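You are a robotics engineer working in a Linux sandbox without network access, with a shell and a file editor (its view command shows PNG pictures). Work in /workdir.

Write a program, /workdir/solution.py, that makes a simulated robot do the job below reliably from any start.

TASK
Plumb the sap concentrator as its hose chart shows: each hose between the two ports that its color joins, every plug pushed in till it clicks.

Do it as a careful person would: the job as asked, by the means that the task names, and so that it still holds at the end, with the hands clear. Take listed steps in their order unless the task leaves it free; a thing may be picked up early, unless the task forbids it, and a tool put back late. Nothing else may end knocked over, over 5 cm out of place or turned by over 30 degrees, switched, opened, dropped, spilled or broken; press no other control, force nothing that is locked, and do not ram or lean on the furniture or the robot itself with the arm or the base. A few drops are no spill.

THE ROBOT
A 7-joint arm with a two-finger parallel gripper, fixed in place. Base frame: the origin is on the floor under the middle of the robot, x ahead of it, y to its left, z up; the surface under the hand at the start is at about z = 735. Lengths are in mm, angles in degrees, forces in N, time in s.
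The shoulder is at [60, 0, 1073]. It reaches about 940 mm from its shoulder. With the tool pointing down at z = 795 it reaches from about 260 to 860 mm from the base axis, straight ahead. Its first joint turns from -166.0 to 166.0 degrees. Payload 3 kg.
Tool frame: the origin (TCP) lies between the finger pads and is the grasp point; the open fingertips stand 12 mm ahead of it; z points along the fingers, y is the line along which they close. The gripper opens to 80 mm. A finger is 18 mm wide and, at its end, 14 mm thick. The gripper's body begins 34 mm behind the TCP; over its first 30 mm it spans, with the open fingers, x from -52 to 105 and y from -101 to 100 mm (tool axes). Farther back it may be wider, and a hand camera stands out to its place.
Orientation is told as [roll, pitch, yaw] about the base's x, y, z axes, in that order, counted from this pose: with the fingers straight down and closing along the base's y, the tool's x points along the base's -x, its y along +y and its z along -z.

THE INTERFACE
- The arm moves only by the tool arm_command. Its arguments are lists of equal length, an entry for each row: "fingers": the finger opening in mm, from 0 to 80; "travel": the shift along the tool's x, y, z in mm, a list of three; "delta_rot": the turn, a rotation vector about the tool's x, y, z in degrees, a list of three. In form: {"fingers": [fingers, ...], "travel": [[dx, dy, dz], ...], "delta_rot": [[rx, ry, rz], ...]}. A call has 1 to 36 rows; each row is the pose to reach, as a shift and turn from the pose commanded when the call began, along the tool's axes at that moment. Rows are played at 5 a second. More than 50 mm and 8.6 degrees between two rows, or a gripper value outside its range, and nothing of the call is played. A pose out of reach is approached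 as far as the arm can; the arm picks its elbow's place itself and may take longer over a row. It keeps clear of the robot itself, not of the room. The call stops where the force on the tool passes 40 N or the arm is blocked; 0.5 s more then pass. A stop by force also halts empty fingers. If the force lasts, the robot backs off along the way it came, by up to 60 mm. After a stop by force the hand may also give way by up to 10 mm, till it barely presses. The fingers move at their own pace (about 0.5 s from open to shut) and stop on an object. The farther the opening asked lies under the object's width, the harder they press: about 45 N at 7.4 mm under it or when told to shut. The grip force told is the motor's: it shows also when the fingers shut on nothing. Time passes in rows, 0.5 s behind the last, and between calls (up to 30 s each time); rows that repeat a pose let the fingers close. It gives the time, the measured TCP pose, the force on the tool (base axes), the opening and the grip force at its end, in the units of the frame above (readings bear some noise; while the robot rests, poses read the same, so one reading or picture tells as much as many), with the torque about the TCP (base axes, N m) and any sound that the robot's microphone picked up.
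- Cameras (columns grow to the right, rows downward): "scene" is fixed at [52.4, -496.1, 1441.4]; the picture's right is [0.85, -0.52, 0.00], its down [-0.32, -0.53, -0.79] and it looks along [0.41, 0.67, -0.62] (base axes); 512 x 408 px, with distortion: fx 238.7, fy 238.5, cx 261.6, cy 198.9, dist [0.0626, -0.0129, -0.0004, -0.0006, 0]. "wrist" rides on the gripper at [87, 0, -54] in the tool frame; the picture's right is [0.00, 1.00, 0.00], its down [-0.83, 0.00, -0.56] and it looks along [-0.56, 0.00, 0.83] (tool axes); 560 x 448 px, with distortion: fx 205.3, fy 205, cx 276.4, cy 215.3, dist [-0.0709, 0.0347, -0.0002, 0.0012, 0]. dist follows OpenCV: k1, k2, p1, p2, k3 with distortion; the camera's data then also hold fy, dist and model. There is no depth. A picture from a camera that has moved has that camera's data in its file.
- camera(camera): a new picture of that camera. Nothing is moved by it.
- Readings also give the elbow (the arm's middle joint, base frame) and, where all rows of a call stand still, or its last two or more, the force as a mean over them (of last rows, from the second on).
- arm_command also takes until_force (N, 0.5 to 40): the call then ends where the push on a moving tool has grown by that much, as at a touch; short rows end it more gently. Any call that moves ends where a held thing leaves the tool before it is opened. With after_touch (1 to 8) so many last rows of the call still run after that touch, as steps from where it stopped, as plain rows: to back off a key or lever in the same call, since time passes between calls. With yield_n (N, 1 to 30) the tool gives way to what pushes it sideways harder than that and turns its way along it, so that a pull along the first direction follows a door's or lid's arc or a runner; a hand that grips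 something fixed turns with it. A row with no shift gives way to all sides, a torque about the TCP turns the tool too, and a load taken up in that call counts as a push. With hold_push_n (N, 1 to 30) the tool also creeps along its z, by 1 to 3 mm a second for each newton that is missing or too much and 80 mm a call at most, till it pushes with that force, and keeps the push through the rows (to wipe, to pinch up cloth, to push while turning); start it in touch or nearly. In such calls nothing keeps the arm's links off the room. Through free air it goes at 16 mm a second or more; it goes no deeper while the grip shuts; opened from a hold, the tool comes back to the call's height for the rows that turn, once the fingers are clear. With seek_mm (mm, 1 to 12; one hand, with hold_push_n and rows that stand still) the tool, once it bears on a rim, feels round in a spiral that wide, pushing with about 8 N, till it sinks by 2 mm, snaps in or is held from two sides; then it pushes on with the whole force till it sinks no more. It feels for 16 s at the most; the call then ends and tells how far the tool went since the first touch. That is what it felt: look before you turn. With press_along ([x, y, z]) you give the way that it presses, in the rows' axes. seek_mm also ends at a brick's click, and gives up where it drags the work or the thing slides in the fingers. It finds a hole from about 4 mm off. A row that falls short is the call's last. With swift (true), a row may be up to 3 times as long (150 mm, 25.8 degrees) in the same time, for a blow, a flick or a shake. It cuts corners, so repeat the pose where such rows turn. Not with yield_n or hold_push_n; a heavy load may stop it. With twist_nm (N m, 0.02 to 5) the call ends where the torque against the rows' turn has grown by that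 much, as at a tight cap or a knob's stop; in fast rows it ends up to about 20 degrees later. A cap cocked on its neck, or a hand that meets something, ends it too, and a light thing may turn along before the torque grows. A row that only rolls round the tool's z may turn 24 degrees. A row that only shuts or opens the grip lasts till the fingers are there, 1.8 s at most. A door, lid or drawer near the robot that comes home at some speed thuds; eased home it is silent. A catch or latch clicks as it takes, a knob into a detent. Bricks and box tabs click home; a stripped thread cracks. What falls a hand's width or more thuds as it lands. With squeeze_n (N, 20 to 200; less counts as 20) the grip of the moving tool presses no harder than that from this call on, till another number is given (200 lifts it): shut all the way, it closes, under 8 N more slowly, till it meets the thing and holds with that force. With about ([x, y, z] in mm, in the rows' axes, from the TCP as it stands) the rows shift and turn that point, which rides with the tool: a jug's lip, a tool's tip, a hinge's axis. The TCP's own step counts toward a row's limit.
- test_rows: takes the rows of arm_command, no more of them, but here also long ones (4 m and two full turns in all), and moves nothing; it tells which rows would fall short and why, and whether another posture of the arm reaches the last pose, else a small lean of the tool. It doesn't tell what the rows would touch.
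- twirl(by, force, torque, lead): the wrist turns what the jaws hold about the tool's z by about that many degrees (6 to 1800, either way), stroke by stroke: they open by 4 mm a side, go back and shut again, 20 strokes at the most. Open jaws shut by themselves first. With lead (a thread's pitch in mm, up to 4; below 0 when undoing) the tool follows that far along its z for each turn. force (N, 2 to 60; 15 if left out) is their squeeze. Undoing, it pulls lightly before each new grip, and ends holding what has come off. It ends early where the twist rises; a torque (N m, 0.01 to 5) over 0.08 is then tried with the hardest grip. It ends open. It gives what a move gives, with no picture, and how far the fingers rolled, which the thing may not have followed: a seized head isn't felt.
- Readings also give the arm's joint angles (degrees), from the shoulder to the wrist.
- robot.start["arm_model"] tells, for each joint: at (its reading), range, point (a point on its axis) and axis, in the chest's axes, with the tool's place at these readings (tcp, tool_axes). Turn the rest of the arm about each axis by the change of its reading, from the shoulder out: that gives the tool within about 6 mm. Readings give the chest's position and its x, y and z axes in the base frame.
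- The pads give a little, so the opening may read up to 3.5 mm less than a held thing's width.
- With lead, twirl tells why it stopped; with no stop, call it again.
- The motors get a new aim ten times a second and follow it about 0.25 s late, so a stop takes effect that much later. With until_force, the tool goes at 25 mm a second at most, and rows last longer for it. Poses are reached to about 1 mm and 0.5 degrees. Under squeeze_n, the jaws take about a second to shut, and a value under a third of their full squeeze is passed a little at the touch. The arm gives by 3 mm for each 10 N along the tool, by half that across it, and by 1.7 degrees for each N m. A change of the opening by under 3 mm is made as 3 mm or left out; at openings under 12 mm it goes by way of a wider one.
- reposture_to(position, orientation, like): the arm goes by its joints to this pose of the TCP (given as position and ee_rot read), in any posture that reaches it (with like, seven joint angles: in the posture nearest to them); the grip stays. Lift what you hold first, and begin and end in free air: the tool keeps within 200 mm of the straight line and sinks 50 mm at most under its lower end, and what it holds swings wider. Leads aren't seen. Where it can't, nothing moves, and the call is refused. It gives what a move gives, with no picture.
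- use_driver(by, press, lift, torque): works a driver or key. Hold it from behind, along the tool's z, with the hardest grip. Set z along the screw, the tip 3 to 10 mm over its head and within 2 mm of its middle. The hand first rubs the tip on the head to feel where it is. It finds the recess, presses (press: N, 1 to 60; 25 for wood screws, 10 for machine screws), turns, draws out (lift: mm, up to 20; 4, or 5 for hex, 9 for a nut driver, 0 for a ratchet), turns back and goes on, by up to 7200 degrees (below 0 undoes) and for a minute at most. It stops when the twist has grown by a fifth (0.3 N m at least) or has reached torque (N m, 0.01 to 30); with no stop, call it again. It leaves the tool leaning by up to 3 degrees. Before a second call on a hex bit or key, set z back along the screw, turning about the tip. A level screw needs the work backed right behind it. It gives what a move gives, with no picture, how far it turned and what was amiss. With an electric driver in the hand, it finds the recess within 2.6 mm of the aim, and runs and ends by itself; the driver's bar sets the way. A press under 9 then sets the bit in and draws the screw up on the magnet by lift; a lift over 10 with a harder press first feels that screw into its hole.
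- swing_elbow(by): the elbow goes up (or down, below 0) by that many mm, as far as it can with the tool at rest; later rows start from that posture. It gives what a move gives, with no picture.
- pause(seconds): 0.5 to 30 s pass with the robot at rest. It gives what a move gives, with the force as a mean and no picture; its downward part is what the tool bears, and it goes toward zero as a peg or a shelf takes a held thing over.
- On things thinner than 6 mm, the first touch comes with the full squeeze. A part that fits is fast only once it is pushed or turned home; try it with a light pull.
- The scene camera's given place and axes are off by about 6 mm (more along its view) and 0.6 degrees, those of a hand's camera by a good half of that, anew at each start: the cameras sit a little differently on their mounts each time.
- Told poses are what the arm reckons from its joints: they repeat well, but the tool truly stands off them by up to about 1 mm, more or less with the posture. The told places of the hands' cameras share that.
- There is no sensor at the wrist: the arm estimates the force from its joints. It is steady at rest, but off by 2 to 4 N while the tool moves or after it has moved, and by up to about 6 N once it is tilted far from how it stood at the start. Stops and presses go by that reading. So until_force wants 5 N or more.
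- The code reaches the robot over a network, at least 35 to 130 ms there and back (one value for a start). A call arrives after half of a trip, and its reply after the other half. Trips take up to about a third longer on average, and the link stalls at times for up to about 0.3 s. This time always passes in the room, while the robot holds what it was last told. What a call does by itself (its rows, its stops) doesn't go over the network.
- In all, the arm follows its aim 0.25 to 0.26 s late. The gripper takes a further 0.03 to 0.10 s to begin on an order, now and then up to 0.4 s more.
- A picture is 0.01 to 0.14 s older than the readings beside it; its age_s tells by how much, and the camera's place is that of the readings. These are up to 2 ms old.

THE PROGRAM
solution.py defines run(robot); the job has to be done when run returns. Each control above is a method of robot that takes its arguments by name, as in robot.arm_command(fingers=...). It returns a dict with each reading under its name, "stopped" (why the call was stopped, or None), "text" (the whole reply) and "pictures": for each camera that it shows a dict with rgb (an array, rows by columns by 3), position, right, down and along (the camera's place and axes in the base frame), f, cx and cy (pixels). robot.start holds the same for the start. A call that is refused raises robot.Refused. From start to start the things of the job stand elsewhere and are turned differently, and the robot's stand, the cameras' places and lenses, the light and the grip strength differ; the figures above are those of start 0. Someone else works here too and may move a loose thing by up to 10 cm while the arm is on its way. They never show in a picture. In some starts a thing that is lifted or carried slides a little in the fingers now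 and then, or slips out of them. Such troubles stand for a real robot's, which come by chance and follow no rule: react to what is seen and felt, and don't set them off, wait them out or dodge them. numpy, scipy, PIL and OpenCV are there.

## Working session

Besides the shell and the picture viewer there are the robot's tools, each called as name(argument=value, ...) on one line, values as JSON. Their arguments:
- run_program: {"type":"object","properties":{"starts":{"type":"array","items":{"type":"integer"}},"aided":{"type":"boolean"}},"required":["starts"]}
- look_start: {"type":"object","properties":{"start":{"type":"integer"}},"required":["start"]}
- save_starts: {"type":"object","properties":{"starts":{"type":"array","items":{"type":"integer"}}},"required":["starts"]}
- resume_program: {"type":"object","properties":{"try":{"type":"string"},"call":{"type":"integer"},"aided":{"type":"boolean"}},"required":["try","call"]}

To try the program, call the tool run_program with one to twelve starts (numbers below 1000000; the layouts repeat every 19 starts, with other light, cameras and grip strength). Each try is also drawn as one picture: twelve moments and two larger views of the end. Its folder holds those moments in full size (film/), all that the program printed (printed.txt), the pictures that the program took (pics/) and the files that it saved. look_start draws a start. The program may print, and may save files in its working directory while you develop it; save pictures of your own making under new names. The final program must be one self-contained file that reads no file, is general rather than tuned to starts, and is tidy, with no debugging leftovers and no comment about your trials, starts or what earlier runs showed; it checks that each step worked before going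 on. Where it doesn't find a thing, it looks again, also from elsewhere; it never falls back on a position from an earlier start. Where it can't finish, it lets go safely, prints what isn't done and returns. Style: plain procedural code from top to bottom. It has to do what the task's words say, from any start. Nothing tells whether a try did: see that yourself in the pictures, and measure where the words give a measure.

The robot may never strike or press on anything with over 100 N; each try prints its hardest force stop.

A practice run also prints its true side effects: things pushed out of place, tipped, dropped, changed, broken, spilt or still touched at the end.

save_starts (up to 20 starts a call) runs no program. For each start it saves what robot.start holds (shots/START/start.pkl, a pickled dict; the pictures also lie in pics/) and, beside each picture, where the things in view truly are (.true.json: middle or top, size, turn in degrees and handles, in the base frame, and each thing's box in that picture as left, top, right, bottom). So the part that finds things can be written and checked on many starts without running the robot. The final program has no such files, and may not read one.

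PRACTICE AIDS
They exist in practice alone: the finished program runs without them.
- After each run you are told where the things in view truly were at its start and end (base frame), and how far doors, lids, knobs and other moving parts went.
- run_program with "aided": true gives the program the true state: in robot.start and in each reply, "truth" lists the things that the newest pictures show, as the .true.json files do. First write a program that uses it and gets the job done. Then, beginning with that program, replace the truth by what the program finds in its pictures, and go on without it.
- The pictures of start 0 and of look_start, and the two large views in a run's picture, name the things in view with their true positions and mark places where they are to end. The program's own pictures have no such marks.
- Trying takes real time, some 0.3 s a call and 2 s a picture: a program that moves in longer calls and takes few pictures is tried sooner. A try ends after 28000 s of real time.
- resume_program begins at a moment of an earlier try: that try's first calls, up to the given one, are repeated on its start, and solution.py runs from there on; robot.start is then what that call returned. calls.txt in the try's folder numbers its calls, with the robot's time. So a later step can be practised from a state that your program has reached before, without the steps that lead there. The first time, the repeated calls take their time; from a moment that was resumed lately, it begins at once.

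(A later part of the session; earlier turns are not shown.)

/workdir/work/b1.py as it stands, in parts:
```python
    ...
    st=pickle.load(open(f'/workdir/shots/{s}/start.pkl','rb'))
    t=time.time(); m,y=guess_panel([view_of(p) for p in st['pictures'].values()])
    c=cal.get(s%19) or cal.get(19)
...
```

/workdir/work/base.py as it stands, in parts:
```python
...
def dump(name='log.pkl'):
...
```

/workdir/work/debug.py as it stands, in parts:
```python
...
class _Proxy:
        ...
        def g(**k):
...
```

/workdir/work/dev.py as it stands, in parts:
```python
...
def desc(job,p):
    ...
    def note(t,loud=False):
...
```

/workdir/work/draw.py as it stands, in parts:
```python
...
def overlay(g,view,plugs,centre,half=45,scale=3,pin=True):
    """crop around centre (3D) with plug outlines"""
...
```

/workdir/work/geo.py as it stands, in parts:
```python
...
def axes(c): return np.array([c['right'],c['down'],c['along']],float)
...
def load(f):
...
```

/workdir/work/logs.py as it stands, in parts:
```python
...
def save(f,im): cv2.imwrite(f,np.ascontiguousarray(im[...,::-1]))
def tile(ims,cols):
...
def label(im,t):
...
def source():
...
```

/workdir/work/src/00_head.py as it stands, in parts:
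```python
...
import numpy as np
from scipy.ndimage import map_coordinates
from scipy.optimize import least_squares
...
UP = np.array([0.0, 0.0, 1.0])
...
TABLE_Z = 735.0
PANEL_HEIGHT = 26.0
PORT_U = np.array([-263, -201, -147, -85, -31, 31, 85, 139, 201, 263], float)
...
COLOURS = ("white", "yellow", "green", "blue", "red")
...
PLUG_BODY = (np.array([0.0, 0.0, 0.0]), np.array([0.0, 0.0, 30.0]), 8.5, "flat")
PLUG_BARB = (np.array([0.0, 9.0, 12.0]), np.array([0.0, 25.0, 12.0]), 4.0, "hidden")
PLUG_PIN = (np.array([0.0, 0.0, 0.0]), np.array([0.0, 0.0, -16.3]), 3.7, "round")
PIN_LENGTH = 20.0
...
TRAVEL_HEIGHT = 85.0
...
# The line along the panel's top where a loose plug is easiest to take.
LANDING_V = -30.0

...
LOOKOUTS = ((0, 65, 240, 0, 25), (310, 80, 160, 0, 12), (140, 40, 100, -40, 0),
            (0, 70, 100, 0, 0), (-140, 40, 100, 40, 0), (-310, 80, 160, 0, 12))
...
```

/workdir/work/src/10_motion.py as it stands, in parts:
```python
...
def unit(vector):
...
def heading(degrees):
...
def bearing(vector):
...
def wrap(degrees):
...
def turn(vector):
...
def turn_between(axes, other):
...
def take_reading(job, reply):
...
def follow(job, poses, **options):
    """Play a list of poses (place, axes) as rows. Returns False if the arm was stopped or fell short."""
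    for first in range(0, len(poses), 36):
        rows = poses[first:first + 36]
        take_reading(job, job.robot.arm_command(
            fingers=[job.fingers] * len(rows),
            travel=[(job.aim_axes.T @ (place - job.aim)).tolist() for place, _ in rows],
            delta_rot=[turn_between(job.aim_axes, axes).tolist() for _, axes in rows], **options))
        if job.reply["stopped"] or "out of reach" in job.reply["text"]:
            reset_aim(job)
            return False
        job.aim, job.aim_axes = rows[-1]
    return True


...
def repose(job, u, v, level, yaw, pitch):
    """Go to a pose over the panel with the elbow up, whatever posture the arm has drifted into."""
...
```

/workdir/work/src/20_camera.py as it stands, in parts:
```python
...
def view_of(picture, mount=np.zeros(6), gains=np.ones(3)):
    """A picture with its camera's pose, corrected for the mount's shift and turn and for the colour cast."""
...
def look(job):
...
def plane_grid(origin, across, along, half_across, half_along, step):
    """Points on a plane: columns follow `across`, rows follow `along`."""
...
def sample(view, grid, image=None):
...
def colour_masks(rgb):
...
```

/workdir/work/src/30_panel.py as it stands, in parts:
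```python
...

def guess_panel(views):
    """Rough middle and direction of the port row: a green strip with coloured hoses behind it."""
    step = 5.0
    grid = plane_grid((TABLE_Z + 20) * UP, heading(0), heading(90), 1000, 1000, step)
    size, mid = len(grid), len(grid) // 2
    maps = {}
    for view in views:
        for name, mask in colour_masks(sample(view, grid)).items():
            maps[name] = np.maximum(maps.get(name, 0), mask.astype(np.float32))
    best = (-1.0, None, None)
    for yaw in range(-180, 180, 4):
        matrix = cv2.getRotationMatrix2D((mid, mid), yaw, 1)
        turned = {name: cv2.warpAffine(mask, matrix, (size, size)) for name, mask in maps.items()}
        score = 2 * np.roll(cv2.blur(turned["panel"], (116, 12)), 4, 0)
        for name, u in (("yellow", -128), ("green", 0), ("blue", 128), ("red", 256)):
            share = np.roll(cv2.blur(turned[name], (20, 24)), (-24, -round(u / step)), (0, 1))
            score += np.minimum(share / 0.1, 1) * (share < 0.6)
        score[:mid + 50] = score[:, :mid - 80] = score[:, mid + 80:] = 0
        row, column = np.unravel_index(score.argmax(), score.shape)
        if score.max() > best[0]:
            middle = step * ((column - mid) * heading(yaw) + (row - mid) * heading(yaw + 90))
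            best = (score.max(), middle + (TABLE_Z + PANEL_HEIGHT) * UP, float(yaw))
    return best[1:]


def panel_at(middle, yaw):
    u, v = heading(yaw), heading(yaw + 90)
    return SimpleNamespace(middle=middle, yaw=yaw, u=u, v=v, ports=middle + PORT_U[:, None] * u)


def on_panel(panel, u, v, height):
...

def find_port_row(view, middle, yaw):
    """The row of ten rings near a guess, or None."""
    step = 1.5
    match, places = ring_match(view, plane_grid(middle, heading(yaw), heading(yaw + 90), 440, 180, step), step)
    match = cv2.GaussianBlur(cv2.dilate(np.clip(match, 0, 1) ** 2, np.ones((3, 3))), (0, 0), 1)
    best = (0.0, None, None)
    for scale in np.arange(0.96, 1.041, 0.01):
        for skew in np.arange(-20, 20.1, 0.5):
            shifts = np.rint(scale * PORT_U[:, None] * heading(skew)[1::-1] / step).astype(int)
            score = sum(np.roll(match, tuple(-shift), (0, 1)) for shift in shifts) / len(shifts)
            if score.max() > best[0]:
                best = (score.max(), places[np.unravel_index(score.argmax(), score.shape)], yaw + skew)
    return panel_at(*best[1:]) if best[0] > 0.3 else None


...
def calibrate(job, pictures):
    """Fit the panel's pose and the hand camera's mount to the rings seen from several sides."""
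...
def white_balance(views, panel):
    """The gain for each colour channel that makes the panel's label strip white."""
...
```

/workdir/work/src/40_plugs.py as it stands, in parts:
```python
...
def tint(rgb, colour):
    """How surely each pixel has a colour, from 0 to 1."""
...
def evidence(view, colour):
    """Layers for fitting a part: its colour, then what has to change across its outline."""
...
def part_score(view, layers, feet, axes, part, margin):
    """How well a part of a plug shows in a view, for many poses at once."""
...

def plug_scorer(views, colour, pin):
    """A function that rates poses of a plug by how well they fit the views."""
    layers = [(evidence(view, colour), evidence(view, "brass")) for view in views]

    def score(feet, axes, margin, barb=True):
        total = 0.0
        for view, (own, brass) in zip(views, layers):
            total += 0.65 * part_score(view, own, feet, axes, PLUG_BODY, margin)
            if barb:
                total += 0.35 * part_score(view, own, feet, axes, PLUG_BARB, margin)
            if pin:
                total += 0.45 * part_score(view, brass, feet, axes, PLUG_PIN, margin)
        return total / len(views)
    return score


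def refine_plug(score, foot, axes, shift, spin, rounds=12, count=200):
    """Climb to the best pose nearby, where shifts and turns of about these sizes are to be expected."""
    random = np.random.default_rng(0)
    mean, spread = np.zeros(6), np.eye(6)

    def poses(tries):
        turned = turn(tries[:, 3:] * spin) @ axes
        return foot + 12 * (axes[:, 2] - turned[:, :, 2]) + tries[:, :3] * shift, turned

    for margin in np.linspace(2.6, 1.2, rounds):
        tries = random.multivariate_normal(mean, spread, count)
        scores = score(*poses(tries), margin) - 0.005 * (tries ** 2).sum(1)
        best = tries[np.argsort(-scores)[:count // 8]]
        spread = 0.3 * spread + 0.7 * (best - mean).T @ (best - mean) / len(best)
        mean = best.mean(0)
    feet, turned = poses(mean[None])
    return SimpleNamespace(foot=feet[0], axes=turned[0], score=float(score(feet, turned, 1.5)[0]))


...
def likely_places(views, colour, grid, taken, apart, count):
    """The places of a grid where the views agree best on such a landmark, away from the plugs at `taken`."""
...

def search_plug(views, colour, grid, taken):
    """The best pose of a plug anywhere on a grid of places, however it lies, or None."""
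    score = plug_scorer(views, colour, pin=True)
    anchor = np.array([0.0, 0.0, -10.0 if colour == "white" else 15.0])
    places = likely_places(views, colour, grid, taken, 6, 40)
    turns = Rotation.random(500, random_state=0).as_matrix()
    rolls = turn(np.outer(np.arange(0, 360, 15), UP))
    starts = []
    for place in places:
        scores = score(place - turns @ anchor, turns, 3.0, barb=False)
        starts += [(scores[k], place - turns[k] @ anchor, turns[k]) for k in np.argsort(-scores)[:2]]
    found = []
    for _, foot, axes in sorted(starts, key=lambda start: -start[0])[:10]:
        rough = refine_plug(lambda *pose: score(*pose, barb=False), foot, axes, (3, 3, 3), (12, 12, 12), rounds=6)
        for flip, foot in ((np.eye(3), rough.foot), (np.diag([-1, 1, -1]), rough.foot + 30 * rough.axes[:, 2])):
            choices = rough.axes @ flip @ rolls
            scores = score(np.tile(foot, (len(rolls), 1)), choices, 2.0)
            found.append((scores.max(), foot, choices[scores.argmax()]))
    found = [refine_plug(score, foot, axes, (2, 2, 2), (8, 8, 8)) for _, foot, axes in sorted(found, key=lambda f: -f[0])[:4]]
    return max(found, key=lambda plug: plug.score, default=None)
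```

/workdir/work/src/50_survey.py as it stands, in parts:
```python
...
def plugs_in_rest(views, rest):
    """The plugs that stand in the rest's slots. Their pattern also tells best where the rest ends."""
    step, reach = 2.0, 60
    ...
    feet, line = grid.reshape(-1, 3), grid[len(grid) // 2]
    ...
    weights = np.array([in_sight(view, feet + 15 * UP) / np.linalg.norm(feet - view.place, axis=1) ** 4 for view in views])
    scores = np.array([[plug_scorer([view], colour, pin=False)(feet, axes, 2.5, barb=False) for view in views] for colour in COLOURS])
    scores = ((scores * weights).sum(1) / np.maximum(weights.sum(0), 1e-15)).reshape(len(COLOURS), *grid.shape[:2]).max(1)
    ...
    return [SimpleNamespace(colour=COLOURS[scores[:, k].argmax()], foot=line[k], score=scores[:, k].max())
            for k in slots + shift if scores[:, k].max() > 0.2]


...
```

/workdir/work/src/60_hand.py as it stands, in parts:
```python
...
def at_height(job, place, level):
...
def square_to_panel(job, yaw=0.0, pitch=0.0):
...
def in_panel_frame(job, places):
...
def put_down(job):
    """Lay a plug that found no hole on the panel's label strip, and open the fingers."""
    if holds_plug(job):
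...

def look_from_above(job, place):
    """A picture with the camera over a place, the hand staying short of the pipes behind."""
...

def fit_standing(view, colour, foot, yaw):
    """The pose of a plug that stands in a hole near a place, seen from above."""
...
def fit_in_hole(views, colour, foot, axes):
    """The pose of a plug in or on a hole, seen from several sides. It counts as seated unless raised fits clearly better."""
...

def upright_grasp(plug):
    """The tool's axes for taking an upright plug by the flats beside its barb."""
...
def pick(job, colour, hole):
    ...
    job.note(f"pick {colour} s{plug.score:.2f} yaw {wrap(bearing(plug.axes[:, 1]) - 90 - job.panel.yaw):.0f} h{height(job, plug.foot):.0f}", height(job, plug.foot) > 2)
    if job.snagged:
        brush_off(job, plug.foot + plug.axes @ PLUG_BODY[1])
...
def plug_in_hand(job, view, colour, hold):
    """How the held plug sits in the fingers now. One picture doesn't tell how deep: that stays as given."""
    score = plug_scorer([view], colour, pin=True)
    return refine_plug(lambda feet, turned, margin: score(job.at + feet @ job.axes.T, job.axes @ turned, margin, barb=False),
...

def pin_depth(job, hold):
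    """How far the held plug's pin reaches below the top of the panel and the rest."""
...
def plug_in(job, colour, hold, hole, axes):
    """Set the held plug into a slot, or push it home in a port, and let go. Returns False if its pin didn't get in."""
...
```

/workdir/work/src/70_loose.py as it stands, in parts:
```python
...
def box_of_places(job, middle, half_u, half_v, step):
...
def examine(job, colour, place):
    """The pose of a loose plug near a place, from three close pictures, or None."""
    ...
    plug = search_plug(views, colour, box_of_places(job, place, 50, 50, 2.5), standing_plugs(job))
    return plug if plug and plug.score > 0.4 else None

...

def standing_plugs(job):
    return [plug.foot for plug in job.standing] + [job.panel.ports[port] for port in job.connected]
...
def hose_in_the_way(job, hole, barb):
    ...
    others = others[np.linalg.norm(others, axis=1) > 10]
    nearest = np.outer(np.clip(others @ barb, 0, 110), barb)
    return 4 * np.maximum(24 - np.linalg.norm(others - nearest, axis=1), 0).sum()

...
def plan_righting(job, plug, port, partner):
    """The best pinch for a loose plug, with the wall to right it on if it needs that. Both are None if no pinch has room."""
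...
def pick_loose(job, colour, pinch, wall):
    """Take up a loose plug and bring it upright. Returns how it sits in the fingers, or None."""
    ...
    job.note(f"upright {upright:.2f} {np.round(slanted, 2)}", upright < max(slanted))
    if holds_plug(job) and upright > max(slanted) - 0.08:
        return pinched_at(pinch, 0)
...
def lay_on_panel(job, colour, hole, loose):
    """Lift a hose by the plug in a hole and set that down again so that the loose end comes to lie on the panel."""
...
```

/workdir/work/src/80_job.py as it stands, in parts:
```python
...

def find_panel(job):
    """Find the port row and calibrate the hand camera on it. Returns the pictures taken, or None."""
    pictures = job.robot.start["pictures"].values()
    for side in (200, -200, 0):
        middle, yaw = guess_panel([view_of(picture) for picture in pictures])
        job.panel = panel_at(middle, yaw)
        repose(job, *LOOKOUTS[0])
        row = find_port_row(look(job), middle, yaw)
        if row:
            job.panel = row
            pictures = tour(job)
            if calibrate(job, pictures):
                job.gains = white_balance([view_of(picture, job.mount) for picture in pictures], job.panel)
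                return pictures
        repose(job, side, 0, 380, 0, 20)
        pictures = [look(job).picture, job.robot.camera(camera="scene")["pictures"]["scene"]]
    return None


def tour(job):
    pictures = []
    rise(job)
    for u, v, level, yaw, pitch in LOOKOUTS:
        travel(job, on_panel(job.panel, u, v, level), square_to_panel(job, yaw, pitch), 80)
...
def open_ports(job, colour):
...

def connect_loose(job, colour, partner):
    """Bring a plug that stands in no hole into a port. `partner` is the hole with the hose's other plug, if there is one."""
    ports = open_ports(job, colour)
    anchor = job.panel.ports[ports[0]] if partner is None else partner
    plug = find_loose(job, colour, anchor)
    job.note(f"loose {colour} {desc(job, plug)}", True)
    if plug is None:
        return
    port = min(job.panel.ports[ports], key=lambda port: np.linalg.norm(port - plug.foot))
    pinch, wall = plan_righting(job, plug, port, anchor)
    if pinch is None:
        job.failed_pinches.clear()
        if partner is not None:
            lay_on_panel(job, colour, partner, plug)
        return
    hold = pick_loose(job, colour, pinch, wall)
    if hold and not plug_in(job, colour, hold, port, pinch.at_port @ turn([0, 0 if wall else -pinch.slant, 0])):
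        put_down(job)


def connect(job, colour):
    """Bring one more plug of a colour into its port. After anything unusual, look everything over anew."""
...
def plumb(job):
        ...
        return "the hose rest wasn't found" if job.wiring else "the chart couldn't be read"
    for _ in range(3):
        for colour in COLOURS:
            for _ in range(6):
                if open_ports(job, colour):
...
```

View /workdir/work/g.png

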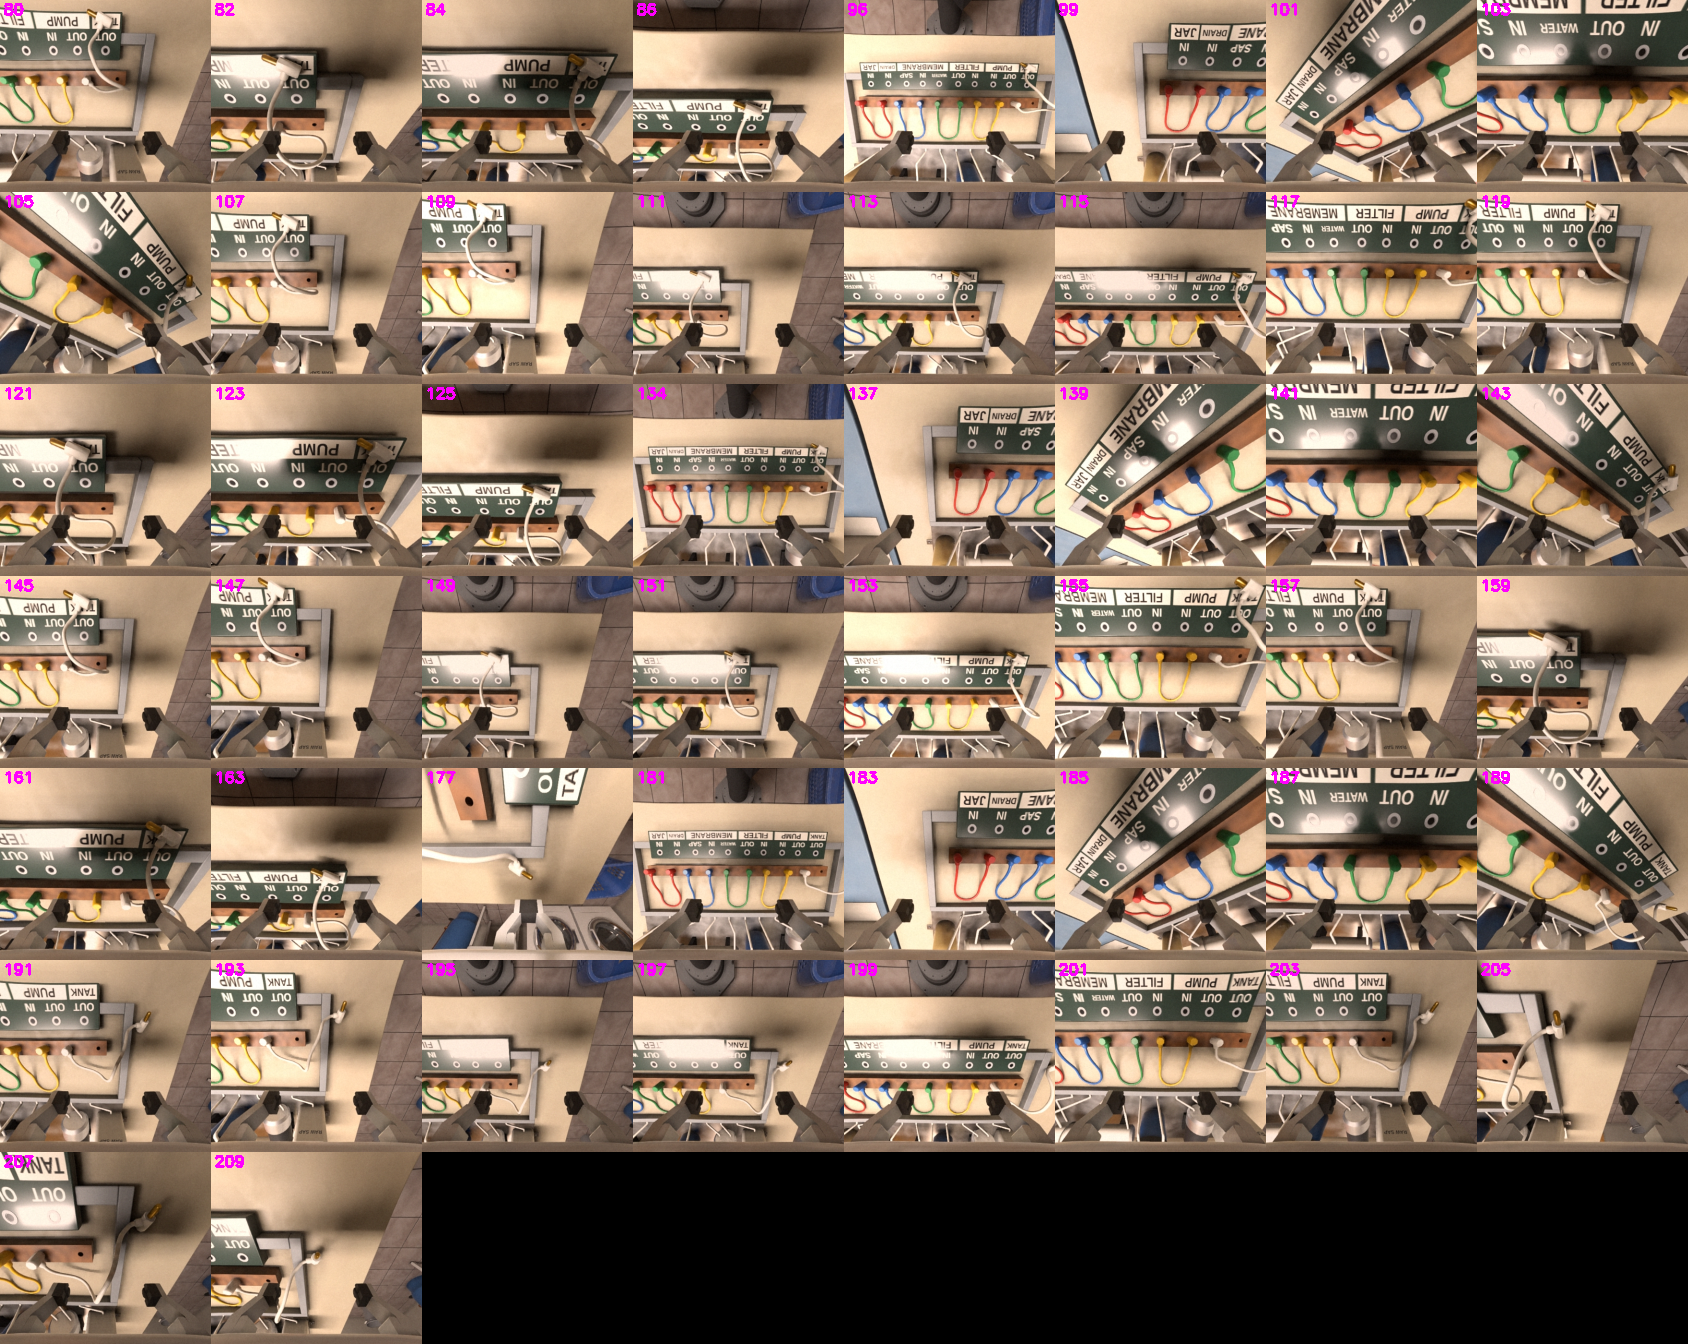

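```bash
cd /workdir; cat > work/mkloose.py <<'E'
import sys,os,re; sys.path.insert(0,'/workdir/work')
from draw import *
exec(source()); out=[]
for d in sorted(glob.glob('/workdir/runs/0[1-9]*_start*')):
    run=os.path.basename(d)
    if int(run[:3])<16 or not os.path.exists(d+'/notes.txt') or not os.path.exists(d+'/log.pkl'): continue
    N=open(d+'/notes.txt').read().split('\n')
    if not any(' loose ' in l for l in N) or not re.match(r'1\d stock',N[0]): continue
    L=pickle.load(open(d+'/log.pkl','rb')); c=L[0][1]
    Pn=panel_at(c['middle'],c['yaw']); n0=int(N[0].split()[0])
    cams=[i for i,(n,k,r) in enumerate(L) if n=='camera']; pic=lambda i: L[i][2]['pictures']['wrist']
    gains=white_balance([view_of(pic(i),c['mount']) for i in [i for i in cams if i<=n0][-6:]],Pn); last=None
    for line in N:
        m=re.match(r'(\d+) loose (\w+) s([\d.]+)',line)
        if not m: continue
        ii=[i for i in cams if i<=int(m[1])][-3:]
        u,v,h=[float(x) for x in re.search(r'uvh \[(.*?)\]',line)[1].split()]; pl=on_panel(Pn,u,v,h)
        T=[t for i in ii for t in L[i][2].get('truth',[]) if t['name']==m[2]+' hose plug']
        if not T: continue
        t=min(T,key=lambda t:np.linalg.norm(t['centre']-pl))
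        if last is not None and np.linalg.norm(np.array(t['centre'])-last)<3 and m[2]!='white' or last is not None and t['tilt']==131: continue
        last=np.array(t['centre'])
        taken=[np.array(x['centre'])-5*UP for x in T if np.linalg.norm(np.array(x['centre'])-t['centre'])>10]
        out.append(dict(run=run,i=int(m[1]),colour=m[2],pics=[pic(i) for i in ii],mount=c['mount'],gains=gains,middle=c['middle'],yaw=c['yaw'],truth=t,taken=taken,place=pl))
pickle.dump(out,open('/workdir/work/loose.pkl','wb')); print(len(out))
E
python3 work/mkloose.py
cat > work/b7.py <<'E'
import sys,os,re; sys.path.insert(0,'/workdir/work')
from draw import *
exec(source()); g=globals(); ims=[]
for p in pickle.load(open('/workdir/work/loose.pkl','rb')):
    if not re.search(sys.argv[1],f"{p['colour']} {p['run']} {p['i']}"): continue
    V=[view_of(x,p['mount'],p['gains']) for x in p['pics']]; Pn=panel_at(p['middle'],p['yaw']); job=SimpleNamespace(panel=Pn); t=p['truth']
    q=search_plug(V,p['colour'],box_of_places(job,p['place']+[5,5,0],50,50,2.5),p['taken'])
    e=q.foot+q.axes@[0,4.5,5]-t['centre']; tilt=np.degrees(np.arccos(q.axes[2,2]))
    print(p['run'],p['i'],p['colour'],f"{q.score:.2f}",e.round(),'tilt',round(tilt),t['tilt'],'barb el',round(np.degrees(np.arcsin(q.axes[2,1]))))
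    if q.score<0.7 or np.abs(e).max()>3: ims+=[label(overlay(g,v,[q],np.array(t['centre'],float),45,3),p['run'][-2:]+' '+str(p['i'])) for v in V]
if ims: save('/workdir/work/g.png',tile(ims[:30],6))
E
python3 work/b7.py 'white.*(start39|start33|020_start14|start42)'
```

```text
40
020_start14 33 white 0.85 [-1. -0.  1.] tilt 91 90 barb el 13
020_start14 86 white 0.57 [ 5. -1.  6.] tilt 119 90 barb el -2
021_start33 35 white 0.82 [-2.  1.  1.] tilt 91 90 barb el 16
021_start33 88 white 0.57 [-0.  1. -1.] tilt 88 90 barb el 35
021_start39 36 white 0.99 [-1.  1.  0.] tilt 90 90 barb el 7
021_start39 86 white 0.59 [-8. -3.  2.] tilt 73 90 barb el 48
021_start39 125 white 0.61 [-9. -3.  3.] tilt 74 90 barb el 48
021_start39 163 white 0.55 [-1.  1. -0.] tilt 79 90 barb el 13
021_start42 35 white 0.87 [0. 1. 1.] tilt 76 76 barb el 19
021_start42 90 white 0.71 [ 0. -0. -0.] tilt 76 82 barb el 11
```

View /workdir/work/g.png

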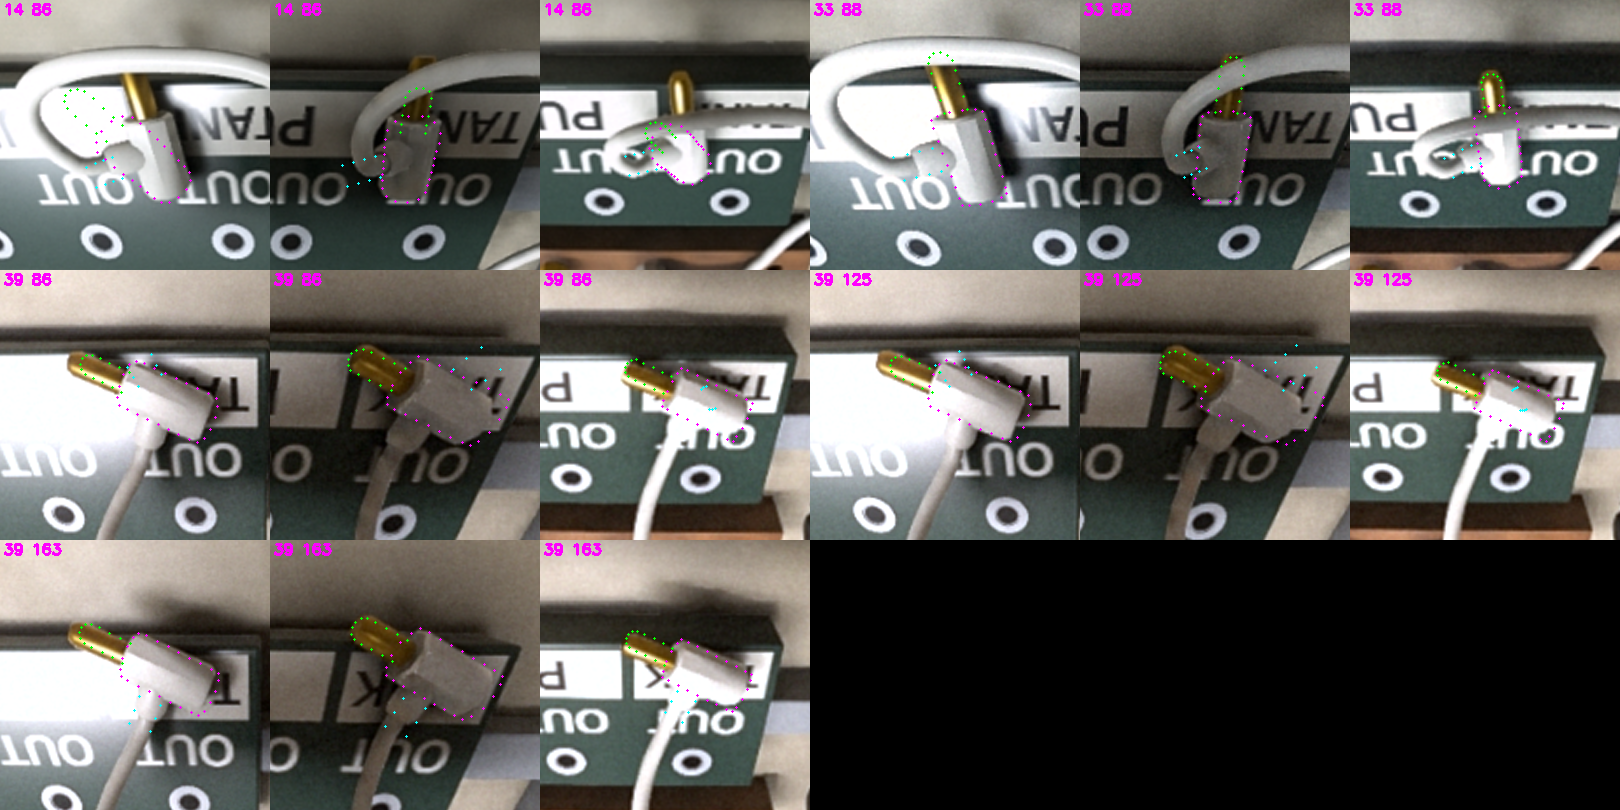

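```bash
cd /workdir; python3 - <<'E'
f='/workdir/work/src/40_plugs.py'; s=open(f).read()
a=s.index('def search_plug(')
s=s[:a]+'''def best_roll(score, foot, axes):
    """The turn of a plug about its own axis with which its barb fits best."""
    choices = axes @ turn(np.outer(np.arange(0, 360, 6), UP))
    return choices[score(np.tile(foot, (len(choices), 1)), choices, 1.5).argmax()]


def search_plug(views, colour, grid, taken):
    """The best pose of a plug anywhere on a grid of places, however it lies, or None."""
    score = plug_scorer(views, colour, pin=True)
    bare = plug_scorer(views, colour, pin=True, barb=False)
    anchor = np.array([0.0, 0.0, -10.0 if colour == "white" else 15.0])
    turns = Rotation.random(500, random_state=0).as_matrix()
    starts, rough = [], []
    for place in likely_places(views, colour, grid, taken, 5, 50):
        scores = bare(place - turns @ anchor, turns, 3.0)
        starts += [(scores[k], place - turns[k] @ anchor, turns[k]) for k in np.argsort(-scores)[:2]]
    for _, foot, axes in sorted(starts, key=lambda start: -start[0])[:16]:
        rough.append(refine_plug(bare, foot, axes, (3, 3, 3), (12, 12, 12), rounds=6))
        rough.append(refine_plug(bare, rough[-1].foot + 30 * rough[-1].axes[:, 2], rough[-1].axes * [-1, 1, -1], (2, 2, 2), (6, 6, 6), rounds=3))
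    found = []
    for plug in sorted(rough, key=lambda plug: -plug.score)[:6]:
        plug = refine_plug(bare, plug.foot, plug.axes, (2, 2, 2), (8, 8, 8), rounds=8)
        found.append(refine_plug(score, plug.foot, best_roll(score, plug.foot, plug.axes), (1, 1, 1), (5, 5, 5), rounds=8))
    return max(found, key=lambda plug: plug.score, default=None)

'''
s=s.replace('def plug_scorer(views, colour, pin):','def plug_scorer(views, colour, pin=False, barb=True):').replace('def score(feet, axes, margin, barb=True):','def score(feet, axes, margin):')
open(f,'w').write(s)
f='/workdir/work/src/50_survey.py'; s=open(f).read()
s=s.replace('plug_scorer([view], colour, pin=False)(feet, axes, 2.5, barb=False)','plug_scorer([view], colour, barb=False)(feet, axes, 2.5)')
open(f,'w').write(s)
E
time python3 work/b7.py 'white.*(start39|start33|020_start14|start42)'; sed -i 's/np.array(\[0.0, 25.0, 12.0\]), 4.0/np.array([0.0, 33.0, 12.0]), 4.0/' work/src/00_head.py;  python3 work/b7.py 'white.*(start39|start33|020_start14|start42)'
```

```text
020_start14 33 white 0.85 [-1. -0.  1.] tilt 91 90 barb el 14
020_start14 86 white 0.56 [ 1.  1. -1.] tilt 91 90 barb el 31
021_start33 35 white 0.81 [-2.  1.  1.] tilt 90 90 barb el 15
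021_start33 88 white 0.57 [-0.  1. -1.] tilt 89 90 barb el 32
021_start39 36 white 0.99 [-1.  1.  0.] tilt 89 90 barb el 8
021_start39 86 white 0.60 [-1. -0. -0.] tilt 88 90 barb el 6
021_start39 125 white 0.61 [-8. -3.  2.] tilt 75 90 barb el 49
021_start39 163 white 0.56 [-4.  1. -5.] tilt 80 90 barb el -63
021_start42 35 white 0.87 [-0.  1.  2.] tilt 76 76 barb el 30
021_start42 90 white 0.70 [ 0. -0.  1.] tilt 84 82 barb el 13
020_start14 33 white 0.79 [-1. -0.  1.] tilt 90 90 barb el 13
020_start14 86 white 0.54 [ 6. -0.  6.] tilt 123 90 barb el -14
021_start33 35 white 0.77 [-2.  1.  1.] tilt 90 90 barb el 10
021_start33 88 white 0.56 [-0.  0. -2.] tilt 88 90 barb el 25
021_start39 36 white 0.97 [-1.  1.  0.] tilt 89 90 barb el 7
021_start39 86 white 0.63 [-1. -0. -0.] tilt 90 90 barb el 6
021_start39 125 white 0.61 [-1.  0. -1.] tilt 90 90 barb el 8
021_start39 163 white 0.58 [-1.  1. -1.] tilt 80 90 barb el 6
021_start42 35 white 0.82 [-0.  1.  2.] tilt 75 76 barb el 29
021_start42 90 white 0.69 [-1.  1.  2.] tilt 64 82 barb el -8
real	0m37.422s
user	0m36.531s
sys	0m0.601s
```

```bash
cd /workdir; sed -i 's/np.array(\[0.0, 33.0, 12.0\]), 4.0/np.array([0.0, 25.0, 12.0]), 4.0/' work/src/00_head.py; python3 - <<'E'
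def sub(f,a,b,n=1):
    f='/workdir/work/src/'+f; s=open(f).read(); assert s.count(a)>=1,(f,a); open(f,'w').write(s.replace(a,b) if n==0 else s.replace(a,b,n))
sub('00_head.py','PLUG_PIN =','HOSE_END = (np.array([0.0, 25.0, 12.0]), np.array([0.0, 41.0, 12.0]), 3.6, "hidden")\nPLUG_PIN =')
f='/workdir/work/src/40_plugs.py'; s=open(f).read()
a=s.index('def plug_scorer('); b=s.index('def refine_plug')
s=s[:a]+'''def scorer(views, *parts):
    """A function that rates poses of a plug by how well some of its parts, each with a colour and a weight, fit the views."""
    def score(feet, axes, margin):
        return sum(weight * part_score(view, evidence(view, colour), feet, axes, part, margin)
                   for view in views for part, colour, weight in parts) / len(views)
    return score


def body_scorer(views, colour):
    return scorer(views, (PLUG_BODY, colour, 1.0))


def body_and_pin_scorer(views, colour):
    return scorer(views, (PLUG_BODY, colour, 0.6), (PLUG_PIN, "brass", 0.4))


'''+s[b:]
a=s.index('def best_roll('); b=s.index('def search_plug')
s=s[:a]+'''def find_barb(views, colour, plug):
    """Turn a fitted plug about its own axis till its barb and the end of its hose fit too. Returns how well they do."""
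    choices = plug.axes @ turn(np.outer(np.arange(0, 360, 3), UP))
    scores = scorer(views, (PLUG_BARB, colour, 0.65), (HOSE_END, colour, 0.35))(np.tile(plug.foot, (len(choices), 1)), choices, 1.5)
    scores = gaussian_filter1d(scores, 1.5, mode="wrap")
    plug.axes = choices[scores.argmax()]
    return scores.max()


'''+s[b:]
a=s.index('def search_plug(')
s=s[:a]+'''def search_plug(views, colour, grid, taken):
    """The best pose of a plug anywhere on a grid of places, however it lies, or None."""
    score = body_and_pin_scorer(views, colour)
    anchor = np.array([0.0, 0.0, -10.0 if colour == "white" else 15.0])
    turns = Rotation.random(500, random_state=0).as_matrix()
    starts, rough = [], []
    for place in likely_places(views, colour, grid, taken, 5, 50):
        scores = score(place - turns @ anchor, turns, 3.0)
        starts += [(scores[k], place - turns[k] @ anchor, turns[k]) for k in np.argsort(-scores)[:2]]
    for _, foot, axes in sorted(starts, key=lambda start: -start[0])[:16]:
        plug = refine_plug(score, foot, axes, (3, 3, 3), (12, 12, 12), rounds=6)
        rough += [plug, refine_plug(score, plug.foot + plug.axes @ PLUG_BODY[1], plug.axes * [-1, 1, -1], (2, 2, 2), (6, 6, 6), rounds=3)]
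    found = [refine_plug(score, plug.foot, plug.axes, (2, 2, 2), (8, 8, 8)) for plug in sorted(rough, key=lambda plug: -plug.score)[:6]]
    return max(found, key=lambda plug: plug.score + 0.25 * find_barb(views, colour, plug), default=None)

'''
open(f,'w').write(s)
sub('50_survey.py','plug_scorer([view], colour, barb=False)(feet, axes, 2.5)','body_scorer([view], colour)(feet, axes, 2.5)')
sub('50_survey.py','scores[:, k].max() > 0.2]','scores[:, k].max() > 0.3]')
sub('00_head.py','from scipy.ndimage import map_coordinates','from scipy.ndimage import gaussian_filter1d')
E
(OMP_NUM_THREADS=1 python3 work/b7.py '^(red|green|yellow|blue)' > /tmp/0.txt & OMP_NUM_THREADS=1 python3 work/b7.py '^white' > /tmp/1.txt; wait); cat /tmp/0.txt /tmp/1.txt
```

```text
019_start2 34 red 0.55 [ 0. -0. -0.] tilt 90 90 barb el 11
019_start2 92 red 0.64 [-0.  0. -0.] tilt 90 90 barb el 30
019_start2 145 red 0.64 [-0. -0. -2.] tilt 89 90 barb el 21
019_start2 259 red 0.68 [-0.  1. -2.] tilt 90 90 barb el 19
019_start2 313 red 0.63 [ 0. -0. -1.] tilt 89 90 barb el 29
020_start2 33 red 0.60 [ 0. -0. -1.] tilt 90 90 barb el 7
020_start2 87 red 0.65 [-1. -1. -1.] tilt 86 90 barb el 11
020_start5 32 red 0.41 [-2.  1.  1.] tilt 91 90 barb el -3
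020_start5 89 red 0.62 [-1.  1. -1.] tilt 89 90 barb el -6
021_start33 237 yellow 0.38 [-0.  1. -2.] tilt 8 4 barb el 7
021_start33 289 yellow 0.43 [ 0.  0. -0.] tilt 4 2 barb el 4
021_start33 496 green 0.47 [-0.  1. -2.] tilt 19 20 barb el 10
021_start40 224 red 0.62 [ 0. -0. -1.] tilt 91 90 barb el 9
021_start40 280 red 0.64 [-0. -0. -1.] tilt 90 90 barb el 13
021_start43 208 red 0.43 [-1.  1.  2.] tilt 93 90 barb el -4
021_start43 256 red 0.67 [-1.  0. -3.] tilt 21 22 barb el -16
021_start43 303 red 0.50 [-1.  2. -1.] tilt 86 90 barb el -10
021_start43 367 red 0.48 [ 1.  2. -0.] tilt 93 90 barb el -13
019_start1 32 white 0.70 [-0.  1.  0.] tilt 89 90 barb el 10
019_start14 32 white 0.51 [-1. -0.  1.] tilt 90 90 barb el 16
019_start14 86 white 0.61 [ 0. -0.  1.] tilt 91 90 barb el 24
019_start14 146 white 0.64 [-0. -1.  1.] tilt 83 90 barb el 12
019_start14 196 white 0.61 [1. 0. 0.] tilt 89 90 barb el 29
019_start14 249 white 0.63 [ 0. -1.  1.] tilt 90 90 barb el 24
019_start14 302 white 0.62 [ 0. -1.  1.] tilt 89 90 barb el 29
019_start4 32 white 0.65 [-1. -0.  2.] tilt 74 76 barb el 32
019_start4 87 white 0.52 [-1.  0. -0.] tilt 81 86 barb el 39
019_start4 189 white 0.51 [-1. -1.  0.] tilt 64 68 barb el 32
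020_start14 33 white 0.51 [-1. -0.  1.] tilt 91 90 barb el 16
020_start14 86 white 0.38 [ 1.  1. -1.] tilt 93 90 barb el 29
020_start4 32 white 0.63 [-1. -0.  2.] tilt 74 76 barb el 34
020_start4 87 white 0.54 [-1. -1.  1.] tilt 79 82 barb el 6
021_start33 35 white 0.50 [-2.  1.  1.] tilt 90 90 barb el 16
021_start33 88 white 0.39 [-1.  1. -1.] tilt 89 90 barb el 37
021_start39 36 white 0.69 [-1.  1.  0.] tilt 89 90 barb el 10
021_start39 86 white 0.41 [-1. -0. -0.] tilt 90 90 barb el 12
021_start39 125 white 0.42 [-1. -0. -0.] tilt 87 90 barb el 10
021_start39 163 white 0.41 [-1.  1. -1.] tilt 79 90 barb el 12
021_start42 35 white 0.61 [-0.  1.  2.] tilt 76 76 barb el 31
021_start42 90 white 0.49 [ 0.  0. -0.] tilt 76 82 barb el 10
```

```bash
cd /workdir
python3 - <<'E'
def sub(f,a,b,n=1):
    f='/workdir/work/src/'+f; s=open(f).read(); assert s.count(a)>=1,(f,a); open(f,'w').write(s.replace(a,b) if n==0 else s.replace(a,b,n))
def cut(f,a,b,new):
    f='/workdir/work/src/'+f; s=open(f).read(); i=s.index(a); j=s.index(b,i) if b else len(s); open(f,'w').write(s[:i]+new+s[j:])
cut('30_panel.py','def guess_panel','def panel_at','''def guess_panel(views, ruled_out):
    """Roughly where the port row is: a green strip within reach, with coloured hoses behind it."""
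    step = 5.0
    grid = plane_grid((TABLE_Z + 20) * UP, heading(0), heading(90), 1000, 1000, step)
    size, mid = len(grid), len(grid) // 2
    within_reach = (grid[..., 1] > 250) & (np.abs(grid[..., 0]) < 400) & (np.hypot(np.abs(grid[..., 0]) + PORT_U[-1], grid[..., 1]) < 800)
    maps = {}
    for view in views:
        for name, mask in colour_masks(sample(view, grid)).items():
            maps[name] = np.maximum(maps.get(name, 0), mask.astype(np.float32))
    best = (-1.0, None, None)
    for yaw in range(-180, 180, 4):
        matrix = cv2.getRotationMatrix2D((mid, mid), yaw, 1)
        turned = {name: cv2.warpAffine(mask, matrix, (size, size)) for name, mask in maps.items()}
        score = 2 * np.roll(cv2.blur(turned["panel"], (116, 12)), 4, 0)
        for name, u in (("yellow", -128), ("green", 0), ("blue", 128), ("red", 256)):
            share = np.roll(cv2.blur(turned[name], (20, 24)), (-24, -round(u / step)), (0, 1))
            score += np.minimum(share / 0.1, 1) * (share < 0.6)
        places = grid[within_reach] @ turn(yaw * UP).T + (PANEL_HEIGHT - 20) * UP
        score = score[within_reach]
        for panel in ruled_out:
            score *= np.linalg.norm(places - panel.middle, axis=1) + 4 * abs(wrap(yaw - panel.yaw)) > 100
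        if score.max() > best[0]:
            best = (score.max(), places[score.argmax()], float(yaw))
    return panel_at(*best[1:])


''')
sub('30_panel.py','def find_port_row(view, middle, yaw):','def find_port_row(view, guess):')
sub('30_panel.py','plane_grid(middle, heading(yaw), heading(yaw + 90), 440, 180, step)','plane_grid(guess.middle, guess.u, guess.v, 440, 180, step)')
sub('30_panel.py','score.shape)], yaw + skew)','score.shape)], guess.yaw + skew)')
cut('80_job.py','def find_panel','def tour','''def find_panel(job):
    """Find the port row and calibrate the hand camera on it. Returns the pictures taken, or None."""
    views, ruled_out = [view_of(picture) for picture in job.robot.start["pictures"].values()], []
    for side in (200, -200, 0, 0):
        job.panel = guess_panel(views, ruled_out)
        ruled_out.append(job.panel)
        repose(job, *LOOKOUTS[0])
        row = find_port_row(look(job), job.panel)
        if row is None:
            repose(job, side, -40, 330, 0, 10)
            views = [look(job), view_of(job.robot.camera(camera="scene")["pictures"]["scene"])]
            row = find_port_row(views[0], job.panel)
        if row:
            job.panel = row
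            pictures = tour(job)
            if calibrate(job, pictures):
                job.gains = white_balance([view_of(picture, job.mount) for picture in pictures], job.panel)
                return pictures
            ruled_out.pop()
    return None


''')
cut('60_hand.py','def fit_standing','def upright_grasp','''def fit_in_hole(views, colour, plug):
    """The pose of a plug in or on a hole, seen from several sides. It counts as seated unless raised fits clearly better."""
    score = body_scorer(views, colour)
    seated = refine_plug(score, plug.foot, plug.axes, (2, 2, 0.3), (1, 1, 0), rounds=8)
    raised = max((refine_plug(score, plug.foot + lift * UP, plug.axes, (3, 3, 3), (4, 4, 0), rounds=8) for lift in (10, 17)),
                 key=lambda fit: fit.score)
    return raised if raised.foot[2] > plug.foot[2] + 7 and raised.score > seated.score + 0.05 else seated


def visible_share(view, colour, plug):
    """How much of a plug's top shows in its own colour."""
    top = plane_grid(plug.foot + plug.axes @ PLUG_BODY[1], heading(0), heading(90), 5, 5, 1.0)
    return (sample(view, top, tint(view.rgb, colour)) > 0.3).mean()


def approach_standing(job, colour, hole):
    """Measure a plug that stands in a hole and hover over it. Returns its pose, or None if it isn't there."""
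    above = look_from_above(job, hole)
    plug = refine_plug(body_scorer([above], colour), hole, np.eye(3), (5, 5, 0.3), (1.5, 1.5, 0))
    share = visible_share(above, colour, plug)
    job.note(f"above {plug.score:.2f} {share:.2f}", share < 0.9)
    if share < 0.25 or plug.score < 0.3 * share:
        return None
    find_barb([above], colour, plug)
    travel(job, at_height(job, plug.foot, TRAVEL_HEIGHT - 5), upright_grasp(plug))
    aslant = look(job)
    plug = fit_in_hole([above, aslant], colour, plug)
    plug.covered = share < 0.9
    return plug if body_scorer([aslant], colour)(plug.foot[None], plug.axes[None], 2.0)[0] > 0.18 else None


''')
sub('60_hand.py','if job.snagged:','if job.snagged or plug.covered:')
cut('60_hand.py','    score = plug_scorer([view], colour, pin=True)','def pin_depth','''    score = body_and_pin_scorer([view], colour)
    return refine_plug(lambda feet, axes, margin: score(job.at + feet @ job.axes.T, job.axes @ axes, margin),
                       hold.foot, hold.axes, (4, 1.5, 0), (0.5, 2, 0))


''')
sub('60_hand.py','''"""Lay a plug that found no hole on the panel's label strip, and open the fingers."""''','''"""Lay a plug that found no hole on the panel, and open the fingers."""''')
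sub('00_head.py','LANDING_V = -30.0','LANDING_V = -22.0')
cut('70_loose.py','    return plug if plug and plug.score > 0.4','def standing_plugs','''    return plug if plug and plug.score > 0.27 else None


def find_loose(job, colour, near):
    """Look all round a place for plugs that stand in no hole, and measure one after the other."""
    views = []
    for u, v in ((-170, 100), (-170, -30), (0, -30), (170, -30), (170, 100), (0, 100)):
        u = np.clip(u + in_panel_frame(job, near)[0], -340, 340)
        travel(job, on_panel(job.panel, u, v, 170), square_to_panel(job, pitch=12), 80)
        views.append(look(job))
    grid = box_of_places(job, on_panel(job.panel, 0, 15, 0), 500, 215, 4.0)
    for place in likely_places(views, colour, grid, standing_plugs(job), 45, 4):
        plug = examine(job, colour, place)
        job.note(f"loose {colour} {desc(job, plug)}", True)
        if plug:
            yield plug


''')
sub('70_loose.py','''    nearest = np.outer(np.clip(others @ barb, 0, 110), barb)
    return 4 * np.maximum(24 - np.linalg.norm(others - nearest, axis=1), 0).sum()''','''    course = np.array([reach * unit(barb + bend * job.panel.v) for reach, bend in zip(range(15, 125, 5), np.linspace(0, 0.4, 22))])
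    return 4 * np.maximum(28 - np.linalg.norm(others[:, None] - course, axis=2).min(1), 0).sum()''')
sub('70_loose.py','max(slanted) - 0.08','max(slanted) - 0.075')
cut('80_job.py','def connect_loose','def connect(job','''def connect_loose(job, colour, partner):
    """Bring a plug that stands in no hole into a port. `partner` is the hole with the hose's other plug, if there is one."""
    ports = job.panel.ports[open_ports(job, colour)]
    anchor = ports[0] if partner is None else partner
    for plug in find_loose(job, colour, anchor):
        port = min(ports, key=lambda port: np.linalg.norm(port - plug.foot))
        pinch, wall = plan_righting(job, plug, port, anchor)
        if pinch:
            hold = pick_loose(job, colour, pinch, wall)
            if hold and not plug_in(job, colour, hold, port, pinch.at_port @ turn([0, 0 if wall else -pinch.slant, 0])):
                put_down(job)
            return
        if partner is not None:
            lay_on_panel(job, colour, partner, plug)
            break
    job.failed_pinches.clear()


''')
sub('80_job.py','''    for _ in range(3):
        for colour in COLOURS:
''','''    # A hose with a loose plug goes last, as it may come to lie in loops over other ports.
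    order = sorted(COLOURS, key=lambda colour: sum(plug.colour == colour for plug in job.standing) < 2)
    for _ in range(3):
        for colour in order:
''')
cut('10_motion.py','        take_reading(job, job.robot.arm_command(','        if job.reply["stopped"]','''        try:
            take_reading(job, job.robot.arm_command(
                fingers=[job.fingers] * len(rows),
                travel=[(job.aim_axes.T @ (place - job.aim)).tolist() for place, _ in rows],
                delta_rot=[turn_between(job.aim_axes, axes).tolist() for _, axes in rows], **options))
        except job.robot.Refused:
            job.note("REFUSED", True)
            return False
''')
s=open('/workdir/work/b1.py').read().replace("m,y=guess_panel([view_of(p) for p in st['pictures'].values()])","q=guess_panel([view_of(p) for p in st['pictures'].values()],[]); m,y=q.middle,q.yaw")
open('/workdir/work/b1.py','w').write(s)
E
grep -n plug_scorer work/src/*; cat > work/b3.py <<'E'
import sys; sys.path.insert(0,'/workdir/work')
from draw import *
exec(source()); g=globals()
P=pickle.load(open('/workdir/work/picks.pkl','rb')); R=[]
G={**pickle.load(open('/workdir/work/gains0.pkl','rb')),**pickle.load(open('/workdir/work/gains1.pkl','rb'))}
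for p in P:
    V=[view_of(x,p['mount'],G.get(p['run'],np.ones(3))) for x in p['pics']]; t=p['truth']; colour=p['colour']
    hole=np.r_[p['at'][:2]+[3,-2],p['middle'][2]]
    a=refine_plug(body_scorer(V[:1], colour), hole, np.eye(3), (5, 5, 0.3), (1.5, 1.5, 0)); sh=visible_share(V[0],colour,a); find_barb(V[:1],colour,a)
    b=fit_in_hole(V,colour,a); s2=body_scorer(V[1:], colour)(b.foot[None], b.axes[None], 2.0)[0]
    e=lambda q: (heading(t['yaw'])@(q.foot+q.axes@[0,4.5,5]-t['centre']),heading(t['yaw']+90)@(q.foot+q.axes@[0,4.5,5]-t['centre']))
    R.append((*e(a),*e(b),wrap(bearing(b.axes[:,1])-90-t['yaw']),a.score,s2,sh,b.foot[2]-hole[2],t['centre'][2]-766))
    r=R[-1]
    if max(np.abs(r[2:4]))>3.5 or abs(r[4])>10 or r[-1]>1 or r[8]>2.5 or sh<.9 or s2<.25 or a.score<.4: print(p['run'],p['i'],p['colour'],np.round(r[:5],1),np.round(r[5:8],2),np.round(r[8:],1))
R=np.array(R); print(R.mean(0).round(2)); print(R.std(0).round(2)); print(np.percentile(R[:,5:7],[0,2,10,50],axis=0).round(2))
E
(OMP_NUM_THREADS=1 python3 work/b1.py | head -12 | cut -c1-100 > /tmp/0.txt & OMP_NUM_THREADS=1 python3 work/b3.py > /tmp/1.txt; wait); cat /tmp/0.txt /tmp/1.txt
```

```text
12 12 [11. 37.] 1 [427. 255. 761.] [393. 236. 762.] 1.0
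14 14 [ 2. 45.] -3 [462. 302. 761.] [429. 271. 763.] 0.9
15 15 [-17.  36.] 1 [477. 415. 761.] [464. 377. 761.] 1.0
25 6 [-82.  58.] -3 [446. 476. 761.] [464. 377. 762.] 1.0
44 6 [-52.  21.] 1 [442. 429. 761.] [464. 377. 762.] 0.7
47 9 [-10.  37.] 1 [447. 305. 761.] [428. 272. 760.] 0.8
60 3 [-19.  36.] -3 [300. 452. 761.] [288. 413. 760.] 0.7
{1: ([393.0, 379.0], -45), 2: ([392.0, 306.0], -45), 3: ([288.0, 413.0], -45), 4: ([428.0, 342.0], -
{'white hose': [629.0, -210.0, 751.0], 'white hose plug': [546.0, -178.0, 766.0], 'yellow hose': [53
018_start18 71 red [ 0.3  3.8  0.3  3.6 -2. ] [0.67 0.54 1.  ] [0. 0.]
019_start14 150 white [-0.2  0.5 -0.5  2.  -0. ] [0.82 0.74 1.  ] [0.4 7. ]
019_start4 128 white [-1.9 -3.9 -1.7 -3.2 43. ] [0.65 0.58 1.  ] [0. 1.]
021_start33 325 yellow [0.5 0.8 0.3 3.  1. ] [0.4 0.7 1. ] [0.4 6. ]
021_start33 397 yellow [-0.1  1.9 -0.2  2.3  0. ] [0.41 0.77 1.  ] [0.2 5. ]
021_start35 79 white [ 0.3 -1.6  0.3 -2.5 -2.1] [0.87 0.68 1.  ] [14.4 14. ]
021_start40 105 yellow [-0.2 -0.6 -0.3 -1.2  0. ] [0.32 0.84 1.  ] [-0.  1.]
021_start44 165 green [ 0.5 -1.   0.5 -0.5  1. ] [0.37 0.8  1.  ] [0.2 1. ]
[-0.29 -0.74 -0.22 -0.69 -0.66  0.74  0.77  1.    0.06  0.51]
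[0.87 0.97 0.77 0.94 3.55 0.12 0.11 0.   1.06 1.31]
[[0.32 0.49]
 [0.41 0.54]
 [0.58 0.62]
 [0.76 0.79]]
```

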